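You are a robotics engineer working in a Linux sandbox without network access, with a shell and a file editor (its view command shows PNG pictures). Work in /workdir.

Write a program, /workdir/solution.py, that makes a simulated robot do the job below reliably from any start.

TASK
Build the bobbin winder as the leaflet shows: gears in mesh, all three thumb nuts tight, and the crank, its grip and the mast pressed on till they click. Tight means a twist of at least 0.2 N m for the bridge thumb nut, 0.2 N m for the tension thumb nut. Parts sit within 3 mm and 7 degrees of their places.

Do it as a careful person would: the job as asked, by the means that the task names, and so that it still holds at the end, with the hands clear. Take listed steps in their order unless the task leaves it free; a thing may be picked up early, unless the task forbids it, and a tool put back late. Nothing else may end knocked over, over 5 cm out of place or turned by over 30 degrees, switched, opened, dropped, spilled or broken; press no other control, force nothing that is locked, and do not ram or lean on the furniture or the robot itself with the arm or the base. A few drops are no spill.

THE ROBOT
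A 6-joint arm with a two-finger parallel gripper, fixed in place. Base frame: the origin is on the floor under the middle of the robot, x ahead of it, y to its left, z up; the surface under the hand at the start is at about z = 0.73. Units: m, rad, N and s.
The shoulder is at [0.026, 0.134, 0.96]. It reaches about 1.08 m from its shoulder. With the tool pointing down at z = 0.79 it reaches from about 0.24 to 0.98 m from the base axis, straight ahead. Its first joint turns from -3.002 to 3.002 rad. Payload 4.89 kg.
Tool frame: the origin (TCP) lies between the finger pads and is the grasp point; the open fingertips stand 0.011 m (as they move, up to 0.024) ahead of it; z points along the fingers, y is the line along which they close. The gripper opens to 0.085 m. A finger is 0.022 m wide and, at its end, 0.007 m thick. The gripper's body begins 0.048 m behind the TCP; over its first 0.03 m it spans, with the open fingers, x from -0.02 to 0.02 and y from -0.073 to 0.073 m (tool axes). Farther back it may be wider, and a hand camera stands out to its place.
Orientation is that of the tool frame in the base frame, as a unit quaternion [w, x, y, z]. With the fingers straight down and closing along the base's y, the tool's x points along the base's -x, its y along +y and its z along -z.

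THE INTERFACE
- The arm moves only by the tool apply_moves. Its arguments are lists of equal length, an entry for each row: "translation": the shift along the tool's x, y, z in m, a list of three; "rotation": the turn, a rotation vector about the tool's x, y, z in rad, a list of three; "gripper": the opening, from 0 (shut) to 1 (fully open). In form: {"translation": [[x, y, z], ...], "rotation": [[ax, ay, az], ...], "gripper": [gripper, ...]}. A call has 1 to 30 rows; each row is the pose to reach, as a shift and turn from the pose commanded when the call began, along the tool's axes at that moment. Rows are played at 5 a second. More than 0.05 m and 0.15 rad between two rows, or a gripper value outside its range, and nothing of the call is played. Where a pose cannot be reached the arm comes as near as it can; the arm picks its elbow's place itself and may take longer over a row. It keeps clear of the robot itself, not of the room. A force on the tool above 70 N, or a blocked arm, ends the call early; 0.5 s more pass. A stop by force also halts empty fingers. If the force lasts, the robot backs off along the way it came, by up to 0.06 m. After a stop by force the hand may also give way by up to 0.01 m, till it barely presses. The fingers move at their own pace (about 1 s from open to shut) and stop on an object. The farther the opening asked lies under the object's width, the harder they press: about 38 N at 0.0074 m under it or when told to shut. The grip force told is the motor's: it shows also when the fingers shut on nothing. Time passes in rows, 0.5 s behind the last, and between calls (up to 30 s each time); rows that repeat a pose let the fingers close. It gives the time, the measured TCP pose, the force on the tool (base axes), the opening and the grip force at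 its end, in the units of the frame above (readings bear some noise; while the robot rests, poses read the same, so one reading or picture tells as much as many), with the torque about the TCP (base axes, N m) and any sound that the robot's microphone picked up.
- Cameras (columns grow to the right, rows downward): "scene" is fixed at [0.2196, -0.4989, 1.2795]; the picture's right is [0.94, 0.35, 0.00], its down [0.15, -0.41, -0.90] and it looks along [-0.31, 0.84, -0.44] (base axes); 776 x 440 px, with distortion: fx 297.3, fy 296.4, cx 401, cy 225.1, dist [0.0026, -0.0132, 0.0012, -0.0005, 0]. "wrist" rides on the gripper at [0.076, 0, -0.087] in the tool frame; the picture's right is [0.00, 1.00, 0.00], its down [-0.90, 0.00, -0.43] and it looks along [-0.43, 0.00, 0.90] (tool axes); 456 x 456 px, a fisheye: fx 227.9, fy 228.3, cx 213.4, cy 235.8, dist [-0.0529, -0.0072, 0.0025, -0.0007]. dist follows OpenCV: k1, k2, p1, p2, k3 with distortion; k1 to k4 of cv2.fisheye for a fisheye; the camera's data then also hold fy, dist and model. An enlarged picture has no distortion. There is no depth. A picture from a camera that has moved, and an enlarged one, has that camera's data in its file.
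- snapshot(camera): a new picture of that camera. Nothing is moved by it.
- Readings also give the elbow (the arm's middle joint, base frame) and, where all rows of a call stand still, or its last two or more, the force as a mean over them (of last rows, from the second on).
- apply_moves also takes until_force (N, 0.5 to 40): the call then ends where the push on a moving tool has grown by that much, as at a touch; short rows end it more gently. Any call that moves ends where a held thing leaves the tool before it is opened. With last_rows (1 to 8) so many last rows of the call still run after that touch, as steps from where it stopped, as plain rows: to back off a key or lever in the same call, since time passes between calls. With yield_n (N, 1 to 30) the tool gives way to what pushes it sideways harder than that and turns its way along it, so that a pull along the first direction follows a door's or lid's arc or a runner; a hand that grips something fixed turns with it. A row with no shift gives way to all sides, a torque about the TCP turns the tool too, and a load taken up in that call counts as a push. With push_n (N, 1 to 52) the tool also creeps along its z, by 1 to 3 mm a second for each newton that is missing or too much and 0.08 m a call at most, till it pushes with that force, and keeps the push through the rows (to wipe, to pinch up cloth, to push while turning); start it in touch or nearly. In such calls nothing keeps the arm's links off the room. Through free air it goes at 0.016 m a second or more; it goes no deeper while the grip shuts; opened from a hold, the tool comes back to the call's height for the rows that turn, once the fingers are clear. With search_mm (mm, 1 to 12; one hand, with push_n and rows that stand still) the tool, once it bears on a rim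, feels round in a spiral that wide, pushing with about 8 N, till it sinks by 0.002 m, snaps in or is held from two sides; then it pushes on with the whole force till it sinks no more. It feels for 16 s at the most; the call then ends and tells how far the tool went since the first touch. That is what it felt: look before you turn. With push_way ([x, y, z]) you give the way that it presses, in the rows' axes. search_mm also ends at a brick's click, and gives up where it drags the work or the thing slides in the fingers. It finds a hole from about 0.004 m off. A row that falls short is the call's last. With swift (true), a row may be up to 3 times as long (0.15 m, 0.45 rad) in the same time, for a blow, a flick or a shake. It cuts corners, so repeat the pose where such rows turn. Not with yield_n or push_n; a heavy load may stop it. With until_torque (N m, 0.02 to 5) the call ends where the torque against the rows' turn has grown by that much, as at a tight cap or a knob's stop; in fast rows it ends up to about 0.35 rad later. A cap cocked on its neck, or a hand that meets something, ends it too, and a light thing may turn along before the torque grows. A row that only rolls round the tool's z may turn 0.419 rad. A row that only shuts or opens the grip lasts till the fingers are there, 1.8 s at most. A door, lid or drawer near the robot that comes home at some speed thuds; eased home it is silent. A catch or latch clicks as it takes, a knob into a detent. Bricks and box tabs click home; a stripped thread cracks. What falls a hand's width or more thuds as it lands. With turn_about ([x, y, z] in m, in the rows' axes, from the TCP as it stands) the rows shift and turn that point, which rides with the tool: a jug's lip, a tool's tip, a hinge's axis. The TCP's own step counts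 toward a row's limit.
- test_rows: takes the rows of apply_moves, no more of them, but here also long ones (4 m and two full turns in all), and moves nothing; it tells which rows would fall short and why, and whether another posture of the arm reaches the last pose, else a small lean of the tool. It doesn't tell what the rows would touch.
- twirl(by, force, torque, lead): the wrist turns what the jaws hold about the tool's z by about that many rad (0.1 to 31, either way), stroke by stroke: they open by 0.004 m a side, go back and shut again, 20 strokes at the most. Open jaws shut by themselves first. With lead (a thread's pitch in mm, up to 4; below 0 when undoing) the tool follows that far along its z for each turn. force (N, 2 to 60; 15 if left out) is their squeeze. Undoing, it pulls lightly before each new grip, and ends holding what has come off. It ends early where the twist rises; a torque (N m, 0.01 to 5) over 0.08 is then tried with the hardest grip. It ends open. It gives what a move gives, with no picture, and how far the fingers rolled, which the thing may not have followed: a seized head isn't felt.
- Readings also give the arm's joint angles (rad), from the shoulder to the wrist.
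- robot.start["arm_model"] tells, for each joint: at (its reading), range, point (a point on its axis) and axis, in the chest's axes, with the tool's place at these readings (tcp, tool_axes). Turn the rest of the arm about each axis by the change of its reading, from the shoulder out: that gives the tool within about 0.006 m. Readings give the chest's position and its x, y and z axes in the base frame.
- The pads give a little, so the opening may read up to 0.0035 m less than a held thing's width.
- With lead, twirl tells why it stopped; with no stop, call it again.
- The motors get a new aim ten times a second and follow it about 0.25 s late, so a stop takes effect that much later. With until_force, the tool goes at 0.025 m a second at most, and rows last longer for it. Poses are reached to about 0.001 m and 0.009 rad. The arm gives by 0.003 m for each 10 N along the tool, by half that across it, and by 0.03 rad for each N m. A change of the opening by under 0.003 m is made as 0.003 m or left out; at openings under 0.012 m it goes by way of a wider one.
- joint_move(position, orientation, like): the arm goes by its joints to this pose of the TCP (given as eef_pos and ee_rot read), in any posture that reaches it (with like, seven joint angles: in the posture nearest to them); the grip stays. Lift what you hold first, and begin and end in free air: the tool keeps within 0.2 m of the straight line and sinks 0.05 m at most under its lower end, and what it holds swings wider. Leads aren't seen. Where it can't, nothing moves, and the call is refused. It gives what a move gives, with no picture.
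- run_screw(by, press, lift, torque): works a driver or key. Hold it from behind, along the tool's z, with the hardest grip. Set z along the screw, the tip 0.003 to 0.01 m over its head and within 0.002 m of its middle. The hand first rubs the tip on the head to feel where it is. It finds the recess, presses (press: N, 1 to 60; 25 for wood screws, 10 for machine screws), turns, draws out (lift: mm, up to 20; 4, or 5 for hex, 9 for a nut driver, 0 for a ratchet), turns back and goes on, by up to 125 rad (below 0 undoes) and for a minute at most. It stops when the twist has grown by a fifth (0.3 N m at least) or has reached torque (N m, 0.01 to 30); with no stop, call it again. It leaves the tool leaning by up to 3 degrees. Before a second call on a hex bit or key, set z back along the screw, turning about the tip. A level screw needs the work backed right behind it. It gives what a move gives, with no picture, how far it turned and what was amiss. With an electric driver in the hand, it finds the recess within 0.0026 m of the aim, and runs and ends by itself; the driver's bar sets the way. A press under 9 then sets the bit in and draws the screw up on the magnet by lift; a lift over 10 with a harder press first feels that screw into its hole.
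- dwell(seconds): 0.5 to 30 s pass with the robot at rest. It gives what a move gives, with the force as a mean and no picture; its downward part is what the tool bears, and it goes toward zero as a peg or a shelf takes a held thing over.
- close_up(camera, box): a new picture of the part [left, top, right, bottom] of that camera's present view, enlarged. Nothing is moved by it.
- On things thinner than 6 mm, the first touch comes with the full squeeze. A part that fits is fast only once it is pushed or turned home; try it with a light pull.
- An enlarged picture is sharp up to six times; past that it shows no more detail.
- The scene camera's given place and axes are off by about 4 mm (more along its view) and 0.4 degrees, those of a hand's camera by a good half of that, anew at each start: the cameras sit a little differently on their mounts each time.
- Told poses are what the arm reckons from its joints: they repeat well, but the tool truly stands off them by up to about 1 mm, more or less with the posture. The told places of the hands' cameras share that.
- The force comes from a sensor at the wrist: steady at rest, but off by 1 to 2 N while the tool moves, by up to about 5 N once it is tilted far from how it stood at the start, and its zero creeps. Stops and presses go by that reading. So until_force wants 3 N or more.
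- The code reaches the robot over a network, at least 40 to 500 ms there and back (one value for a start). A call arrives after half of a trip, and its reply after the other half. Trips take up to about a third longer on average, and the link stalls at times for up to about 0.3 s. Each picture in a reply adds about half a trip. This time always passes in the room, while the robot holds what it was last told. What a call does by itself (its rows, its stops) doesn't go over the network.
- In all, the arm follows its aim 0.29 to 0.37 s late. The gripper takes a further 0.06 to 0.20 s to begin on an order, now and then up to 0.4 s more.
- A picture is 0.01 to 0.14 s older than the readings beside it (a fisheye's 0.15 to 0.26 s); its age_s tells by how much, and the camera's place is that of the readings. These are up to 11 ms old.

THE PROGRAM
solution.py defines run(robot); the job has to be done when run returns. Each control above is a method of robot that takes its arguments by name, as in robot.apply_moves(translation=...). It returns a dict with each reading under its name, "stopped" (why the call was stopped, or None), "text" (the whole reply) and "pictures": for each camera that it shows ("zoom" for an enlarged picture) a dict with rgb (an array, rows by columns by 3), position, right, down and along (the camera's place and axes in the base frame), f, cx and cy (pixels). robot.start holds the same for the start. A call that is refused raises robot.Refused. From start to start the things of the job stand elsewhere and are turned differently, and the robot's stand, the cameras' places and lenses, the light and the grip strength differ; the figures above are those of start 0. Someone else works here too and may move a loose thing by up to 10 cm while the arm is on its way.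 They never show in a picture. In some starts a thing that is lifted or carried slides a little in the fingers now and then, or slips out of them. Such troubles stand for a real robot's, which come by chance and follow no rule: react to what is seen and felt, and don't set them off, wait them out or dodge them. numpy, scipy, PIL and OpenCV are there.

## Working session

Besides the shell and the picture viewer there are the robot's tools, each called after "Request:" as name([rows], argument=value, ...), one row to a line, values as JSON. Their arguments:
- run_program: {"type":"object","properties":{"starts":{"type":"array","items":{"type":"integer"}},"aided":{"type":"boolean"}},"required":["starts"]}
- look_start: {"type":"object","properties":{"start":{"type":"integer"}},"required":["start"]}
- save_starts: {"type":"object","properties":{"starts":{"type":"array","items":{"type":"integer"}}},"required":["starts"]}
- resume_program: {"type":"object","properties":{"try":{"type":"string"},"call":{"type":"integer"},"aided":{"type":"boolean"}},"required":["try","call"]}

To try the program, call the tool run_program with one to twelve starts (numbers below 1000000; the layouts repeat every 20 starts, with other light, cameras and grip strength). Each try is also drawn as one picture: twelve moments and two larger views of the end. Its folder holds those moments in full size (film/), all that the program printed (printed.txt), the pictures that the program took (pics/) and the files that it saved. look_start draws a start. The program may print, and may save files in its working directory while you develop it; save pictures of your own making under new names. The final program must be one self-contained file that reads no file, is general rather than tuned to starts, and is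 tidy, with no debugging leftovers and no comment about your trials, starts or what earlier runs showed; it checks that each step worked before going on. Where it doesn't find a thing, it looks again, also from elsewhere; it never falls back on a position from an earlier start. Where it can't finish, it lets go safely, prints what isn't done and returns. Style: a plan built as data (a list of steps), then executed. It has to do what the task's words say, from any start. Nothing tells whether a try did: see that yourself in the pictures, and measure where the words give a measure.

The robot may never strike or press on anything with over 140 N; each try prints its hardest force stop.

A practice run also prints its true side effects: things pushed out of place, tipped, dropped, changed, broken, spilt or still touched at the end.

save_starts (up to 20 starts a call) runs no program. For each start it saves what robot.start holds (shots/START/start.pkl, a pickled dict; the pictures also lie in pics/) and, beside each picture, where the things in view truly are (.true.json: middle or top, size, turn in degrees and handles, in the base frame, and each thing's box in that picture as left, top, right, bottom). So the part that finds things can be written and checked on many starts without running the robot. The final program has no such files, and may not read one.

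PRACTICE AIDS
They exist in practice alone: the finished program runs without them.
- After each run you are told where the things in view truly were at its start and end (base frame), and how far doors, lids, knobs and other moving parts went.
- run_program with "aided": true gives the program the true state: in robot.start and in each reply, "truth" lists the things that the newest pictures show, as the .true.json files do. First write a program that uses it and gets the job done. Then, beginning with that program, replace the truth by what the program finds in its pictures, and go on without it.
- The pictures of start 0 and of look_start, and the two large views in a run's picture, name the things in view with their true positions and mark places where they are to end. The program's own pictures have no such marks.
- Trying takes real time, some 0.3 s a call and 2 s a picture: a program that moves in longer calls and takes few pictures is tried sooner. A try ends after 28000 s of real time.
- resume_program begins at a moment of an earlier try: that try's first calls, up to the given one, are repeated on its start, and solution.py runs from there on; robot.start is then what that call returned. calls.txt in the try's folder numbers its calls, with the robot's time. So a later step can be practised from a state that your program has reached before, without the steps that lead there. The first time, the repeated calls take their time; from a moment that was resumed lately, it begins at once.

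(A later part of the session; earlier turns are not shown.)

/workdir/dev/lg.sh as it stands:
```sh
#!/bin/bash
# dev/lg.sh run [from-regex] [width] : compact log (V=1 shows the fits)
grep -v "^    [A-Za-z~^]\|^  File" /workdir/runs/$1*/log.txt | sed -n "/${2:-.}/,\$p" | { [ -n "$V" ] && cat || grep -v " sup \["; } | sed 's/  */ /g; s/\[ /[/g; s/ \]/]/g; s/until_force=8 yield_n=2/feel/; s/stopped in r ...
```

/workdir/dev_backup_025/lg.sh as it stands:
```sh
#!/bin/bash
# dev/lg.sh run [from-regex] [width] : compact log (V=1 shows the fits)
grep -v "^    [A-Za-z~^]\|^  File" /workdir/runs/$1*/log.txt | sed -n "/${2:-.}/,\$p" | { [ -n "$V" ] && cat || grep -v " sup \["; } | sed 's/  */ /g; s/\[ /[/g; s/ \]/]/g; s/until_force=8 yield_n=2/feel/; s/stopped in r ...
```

View /workdir/tmp/a.png

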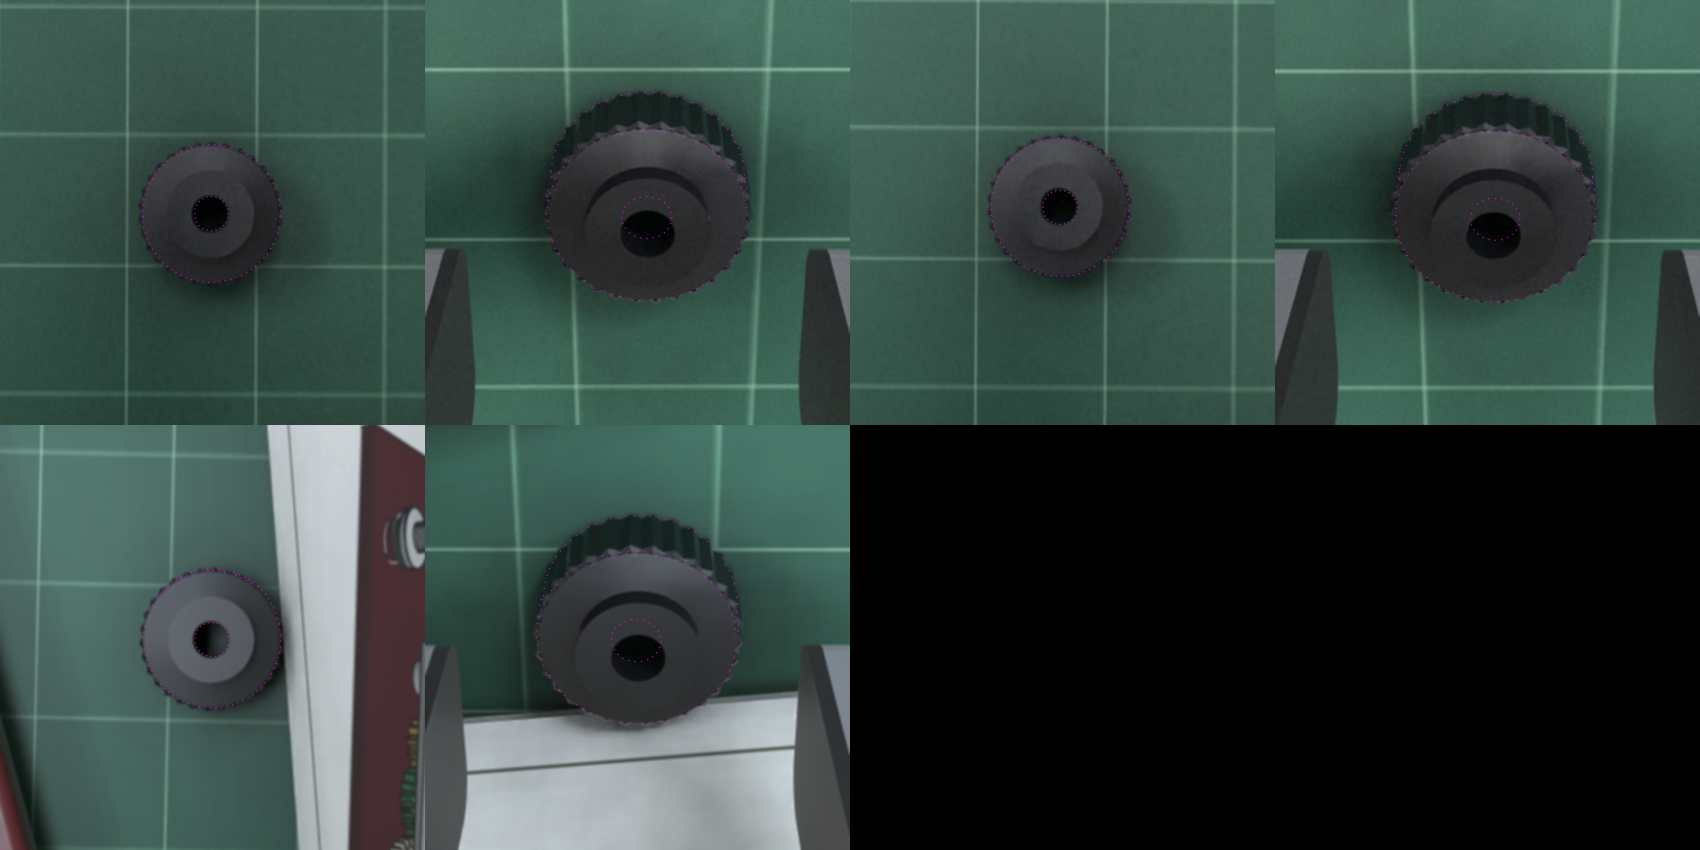

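```bash
cd /workdir && cat tmp/t4.py; cat dev/ed.py; dev/lg.sh 026_start6 "== bobbin" 200 | head -40
```

```text
exec(open('/workdir/dev/fitlib.py').read())
import time, types
run = sys.argv[1]
n = min(int(f.split('_')[-1][:-4]) for f in glob.glob(f'/workdir/runs/{run}*/state_*.pkl'))
b = state(run, n); prev = None; cnt = 0; seen = 0; last = None
_alt = alternatives; calls = [0]
def alternatives(*a): calls[0] += 1; return _alt(*a)
for d in fits(run):
    if d['who'] == 'measure' and d['slack'][3] > 0.05:
        kind = globals()[d['name']]; key = (d['name'], tuple((d['start'].p[:2] / 0.01).round()))
        if key == last: continue
        last = key
        part = Part(kind, d['start']); part.pose = b.bench.settled(part, prev['out'] if prev and prev['name'] == d['name'] else d['start'], d['views'][0].pose.p)
        b.screens = lambda without=None: d['screens']; b.arm.look = lambda *a: d['views'][1]
        t0 = part.pose.tilt; c = calls[0]; t = time.time()
        ok = b.measure(part, d['views'][0]); cnt += 1
        if calls[0] > c and (abs(part.pose.tilt - t0) > 0.2 or not ok) or not ok:
            print(run[4:], d['fn'], d['name'], ok, f'{np.degrees(t0):.0f}->{np.degrees(part.pose.tilt):.0f} sc {part.score:.2f}', (part.middle / MM).round(), f'{time.time()-t:.0f}s')
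    if d['who'] == 'locate': prev = d
print(run, cnt, 'measures', calls[0], 'searched')
def sub(f, a, b):
    f = '/workdir/dev/' + f; s = open(f).read(); assert s.count(a) == 1, (f, a, s.count(a)); open(f, 'w').write(s.replace(a, b))
def swap(f, start, end, new):
    f = '/workdir/dev/' + f; s = open(f).read(); assert s.count(start) == 1, (start, s.count(start))
    i = s.index(start); j = s.index(end, i) if end else len(s); open(f, 'w').write(s[:i] + new + s[j:])
== bobbin #1024 t=3652.3 real 4684
 #1025 t 3656.1 z 825.1 gap 85.2 gf 0.1 F [0.7 0.7 1.] Tz -0.01 hardest press of base, trunk or arm so far: 67 N|stops so far: 1, the hardest at 70 N
 grasp [263.8 647.93 737.] yaw 3.9 tilt 0.2 sc 0.79 cost 3.96 gap 30 pitch 12 roll -0.30 [1.25 0. 28.14]
 #1027 t 3672.8 z 792.2 gap 31.2 gf 0.1 F [0.3 0.7 1.4] Tz -0.01 hardest press of base, trunk or arm so far: 67 N|stops so far: 1, the hardest at 70 N
 measured True [263.86 647.84 737.] yaw 3.9 tilt 0.0 sc 0.89
 #1029 until_force=6 t 3675.7 z 764.6 gap 31.2 gf 0.0 F [0. 0.9 1.2] Tz -0.03 hardest press of base, trunk or arm so far: 67 N|stops so far: 1, the hardest at 70 N
 #1030 t 3677.4 z 764.6 gap 20.4 gf 49.0 F [0.3 0.9 1.5] Tz -0.03 hardest press of base, trunk or arm so far: 67 N|stops so far: 1, the hardest at 70 N
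 held [0.76 -0.19 28.12] tilt 12.0 yaw -138.5 sc 0.75
 #1032 t 3679.0 z 780.5 gap 20.4 gf 49.0 F [0.4 0.7 0.7] Tz -0.02 hardest press of base, trunk or arm so far: 67 N|stops so far: 1, the hardest at 70 N
 set down
 #1033 t 3682.0 z 784.4 gap 20.4 gf 48.7 F [-0.1 0.8 1.1] Tz -0.01 hardest press of base, trunk or arm so far: 67 N|stops so far: 1, the hardest at 70 N
 #1034 until_force=4 t 3686.2 z 764.6 gap 20.4 gf 48.7 F [0.2 0.5 1.2] Tz 0.01 STOP: touch hardest press of base, trunk or arm so far: 67 N|stops so far: 1, the hardest at 70 N
 #1035 t 3687.8 z 764.6 gap 30.0 gf 0.0 F [0.4 0.3 1.2] Tz 0.02 hardest press of base, trunk or arm so far: 67 N|stops so far: 1, the hardest at 70 N
 #1036 t 3689.4 z 792.0 gap 30.0 gf 0.0 F [0.6 1. 0.6] Tz -0.01 hardest press of base, trunk or arm so far: 67 N|stops so far: 1, the hardest at 70 N
 #1037 t 3693.9 z 793.5 gap 85.2 gf 0.2 F [0.9 1.4 0.8] Tz 0.01 hardest press of base, trunk or arm so far: 67 N|stops so far: 1, the hardest at 70 N
 grasp [267.2 632.02 737.] yaw 46.4 tilt 0.0 sc 0.45 cost 2.39 gap 30 pitch 0 roll -0.27 [-5. -0. 26.77]
 #1039 t 3703.5 z 791.6 gap 30.7 gf 0.0 F [-0.1 0.9 1.] Tz -0.01 hardest press of base, trunk or arm so far: 67 N|stops so far: 1, the hardest at 70 N
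 measured True [267.25 631.93 737.] yaw 46.4 tilt 0.0 sc 0.85
 #1041 until_force=6 t 3706.2 z 775.3 gap 30.7 gf 0.0 F [0. 0.7 1.1] Tz 0.01 STOP: touch hardest press of base, trunk or arm so far: 67 N|stops so far: 1, the hardest at 70 N
 #1042 t 3707.4 z 775.6 gap 30.7 gf 0.0 F [0. 1.1 0.8] Tz 0.01 hardest press of base, trunk or arm so far: 67 N|stops so far: 1, the hardest at 70 N
SAID bobbin: the fingers did not get hold of the bobbin
 #1043 t 3709.0 z 805.3 gap 30.7 gf 0.0 F [0.1 1.4 0.2] Tz 0.0 hardest press of base, trunk or arm so far: 67 N|stops so far: 1, the hardest at 70 N
 #1044 t 3712.9 z 854.2 gap 85.2 gf 0.2 F [0.1 0.7 0.8] Tz 0.01 hardest press of base, trunk or arm so far: 67 N|stops so far: 1, the hardest at 70 N
 grasp [267.21 631.92 737.] yaw 46.4 tilt 0.0 sc 0.85 cost 5.34 gap 30 pitch 0 roll -0.00 [-5. 0. 25.27]
 #1046 t 3746.6 z 790.7 gap 30.7 gf 0.1 F [0.5 1.1 0.6] Tz 0.0 hardest press of base, trunk or arm so far: 67 N|stops so far: 1, the hardest at 70 N
 measured True [267.19 631.86 736.99] yaw 46.4 tilt 0.0 sc 0.97
 #1048 until_force=6 t 3749.2 z 775.4 gap 30.7 gf 0.1 F [0.1 1.3 0.7] Tz 0.0 STOP: touch hardest press of base, trunk or arm so far: 67 N|stops so far: 1, the hardest at 70 N
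 #1049 t 3750.4 z 775.6 gap 30.7 gf 0.0 F [0.1 1.3 0.4] Tz -0.01 hardest press of base, trunk or arm so far: 67 N|stops so far: 1, the hardest at 70 N
SAID bobbin: the fingers did not get hold of the bobbin
 #1050 t 3752.0 z 805.3 gap 30.7 gf 0.1 F [0.4 1.2 0.1] Tz -0.01 hardest press of base, trunk or arm so far: 67 N|stops so far: 1, the hardest at 70 N
 #1051 t 3755.7 z 853.7 gap 85.2 gf 0.0 F [0.2 0.9 0.6] Tz -0.02 hardest press of base, trunk or arm so far: 67 N|stops so far: 1, the hardest at 70 N
 grasp [267.1 631.75 736.99] yaw 46.4 tilt 0.0 sc 0.97 cost 6.97 gap 30 pitch 24 roll -1.47 [2.44 -0. 29.25]
 #1053 t 3790.3 z 789.8 gap 30.7 gf 0.0 F [-0.4 0.3 1.5] Tz 0.0 hardest press of base, trunk or arm so far: 67 N|stops so far: 1, the hardest at 70 N
 measured True [267.14 631.73 737.47] yaw 46.4 tilt 0.2 sc 0.86
 #1055 until_force=6 t 3793.5 z 765.1 gap 30.7 gf 0.1 F [-0.1 0.3 1.7] Tz -0.02 hardest press of base, trunk or arm so far: 67 N|stops so far: 1, the hardest at 70 N
 #1056 t 3795.2 z 765.1 gap 19.9 gf 48.6 F [0.2 0.4 1.6] Tz -0.03 hardest press of base, trunk or arm so far: 67 N|stops so far: 1, the hardest at 70 N
 held [2.67 -0.26 29.19] tilt 24.0 yaw 116.0 sc 0.74
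 #1058 t 3796.8 z 781.4 gap 19.9 gf 48.1 F [-0.1 0.2 0.4] Tz -0.01 hardest press of base, trunk or arm so far: 67 N|stops so far: 1, the hardest at 70 N
 set down
 #1059 t 3798.5 z 784.5 gap 19.9 gf 48.7 F [0.3 0. 0.9] Tz -0.01 hardest press of base, trunk or arm so far: 67 N|stops so far: 1, the hardest at 70 N
```

```bash
cd /workdir && dev/lg.sh 026_start6 "== crank grip" 190 | head -48
```

```text
== crank grip #215 t=306.0 real 349
 grasp [787.73 217.6 747.26] yaw -81.1 tilt 91.2 sc 0.40 cost 6.18 gap 32 pitch 60 roll 0.24 [-9.72 0. 30.7]
 measured True [787.61 217.43 747.79] yaw -74.9 tilt 90.5 sc 0.53
 #220 until_force=6 t 325.5 z 773.8 gap 31.9 gf 0.0 F [-0.3 -0.6 2.] Tz -0.01 STOP: touch 
 #221 t 326.7 z 774.0 gap 31.9 gf 0.1 F [0.3 -0.6 2.3] Tz -0.01 
SAID crank grip: the fingers did not get hold of the crank grip
 grasp [766. 243.9 747.29] yaw -88.8 tilt 91.3 sc 0.53 cost 8.36 gap 32 pitch 60 roll 0.04 [-9.72 0. 33.7]
 measured True [765.89 244.02 748.16] yaw -82.5 tilt 90.6 sc 0.40
 #228 t 350.3 z 770.8 gap 20.4 gf 44.9 F [-0.5 -0.1 1.7] Tz -0.03 
 held [-9.67 -0.11 33.7] tilt 59.8 yaw 163.3 sc 0.61
 set down
 #232 until_force=4 t 362.3 z 763.0 gap 20.4 gf 44.8 F [-0.7 0.5 2.] Tz -0.13 STOP: touch 
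 #233 t 363.7 z 763.0 gap 31.9 gf 0.2 F [-0.9 0.3 1.4] Tz -0.15 
 #234 t 365.4 z 778.8 gap 31.9 gf 0.1 F [-0.8 0.4 1.3] Tz -0.16 the forearm leant on something, up to 64 N|hardest press of base, trunk or arm so far: 64 N
 #235 t 368.9 z 814.4 gap 85.2 gf 0.1 F [0.1 0.2 -0.1] Tz -0.01 the forearm leant on something, up to 68 N|hardest press of base, trunk or arm so far: 67 N
 grasp [662.91 150.28 737.] yaw -43.6 tilt 0.0 sc 0.45 cost 0.12 gap 32 pitch 0 roll -0.81 [0. 0. 34.7]
 #237 t 371.3 z 806.1 gap 31.9 gf 0.0 F [0.1 0.3 0.3] Tz -0.01 hardest press of base, trunk or arm so far: 67 N
 measured True [662.97 150.36 737.] yaw -43.6 tilt 0.0 sc 0.67
 #239 until_force=6 t 374.6 z 772.0 gap 31.7 gf 0.0 F [0.4 0.2 0.1] Tz 0.0 hardest press of base, trunk or arm so far: 67 N
 #240 t 376.2 z 772.0 gap 21.1 gf 48.5 F [0.4 0.8 0.3] Tz 0.0 hardest press of base, trunk or arm so far: 67 N
 held [0.2 -0.14 34.93] tilt 0.2 yaw -179.2 sc 0.60
 #242 t 377.7 z 787.7 gap 21.1 gf 48.4 F [0.7 0.3 -0.4] Tz -0.01 hardest press of base, trunk or arm so far: 67 N
 TAKEN crank grip t=377.7 spindle gear tilt 0
 #244 t 383.0 z 848.0 gap 21.1 gf 49.4 F [0.6 0.3 -0.2] Tz -0.01 hardest press of base, trunk or arm so far: 67 N
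 #245 t 384.4 z 853.9 gap 34.1 gf 0.1 F [0. 0.2 -0.2] Tz -0.02 hardest press of base, trunk or arm so far: 67 N
 DROPPED at [407.6 542.7 853.9]
 #246 t 386.0 z 884.0 gap 34.1 gf 0.1 F [0.4 0.6 -0.2] Tz -0.02 hardest press of base, trunk or arm so far: 67 N
 #247 t 389.1 z 1068.8 gap 85.2 gf 0.1 F [0.2 0. -0.6] Tz -0.01 hardest press of base, trunk or arm so far: 67 N
stock [19/19] black thumb nut 0.31; crank grip 0.48^83
 #257 t 396.4 z 800.5 gap 85.2 gf 0.1 F [0. 0.3 0.4] Tz -0.01 hardest press of base, trunk or arm so far: 67 N
 NO GRASP [279.79 424.32 738.65] yaw -43.2 tilt 85.8
 #259 t 425.6 z 799.3 gap 85.2 gf 0.0 F [0.4 0.6 -0.4] Tz -0.01 hardest press of base, trunk or arm so far: 67 N
 measured True [280.1 425.02 739.06] yaw -37.3 tilt 81.1 sc 0.30
 NO GRASP [280.1 425.02 739.06] yaw -37.3 tilt 81.1
 #261 t 459.8 z 799.2 gap 85.2 gf 0.1 F [0.3 0.4 -0.4] Tz 0.0 hardest press of base, trunk or arm so far: 67 N
 #262 t 461.6 z 799.1 gap 85.2 gf 0.1 F [0.5 0.7 -0.5] Tz 0.0 hardest press of base, trunk or arm so far: 67 N
 measured True [279.4 424.16 739.23] yaw -44.9 tilt 86.5 sc 0.40
 NO GRASP [279.4 424.16 739.23] yaw -44.9 tilt 86.5
 #264 t 493.0 z 799.3 gap 85.2 gf 0.0 F [-0.4 0.6 -0.5] Tz -0.01 hardest press of base, trunk or arm so far: 67 N
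 measured True [279.9 424.37 739.32] yaw -42.3 tilt 85.6 sc 0.38
 #266 t 500.0 z 783.1 gap 0.0 gf 39.0 F [0.1 1.1 -0.5] Tz 0.0 hardest press of base, trunk or arm so far: 67 N
 #267 t 501.1 z 783.2 gap 0.0 gf 39.9 F [0.5 0.5 -0.7] Tz -0.01 hardest press of base, trunk or arm so far: 67 N
 #268 until_force=4 t 503.5 z 775.5 gap 0.0 gf 39.5 F [0.3 1.1 0.8] Tz -0.01 STOP: touch hardest press of base, trunk or arm so far: 67 N
 #269 push_n=12 t 509.2 z 768.2 gap 0.0 gf 38.7 F [2.7 2.7 8.1] Tz 0.0 hardest press of base, trunk or arm so far: 67 N
 #270 t 510.4 z 768.8 gap 0.0 gf 40.0 F [1.7 1.6 3.9] Tz -0.01 hardest press of base, trunk or arm so far: 67 N
 #271 t 512.0 z 797.3 gap 0.0 gf 39.6 F [0.4 0.8 -0.4] Tz -0.03 hardest press of base, trunk or arm so far: 67 N
 DRAGGED [280.88 465.11 739.32] yaw -42.3 tilt 85.6
 #272 t 514.0 z 801.6 gap 85.2 gf 0.1 F [0.4 0.5 -0.1] Tz -0.01 hardest press of base, trunk or arm so far: 67 N
```

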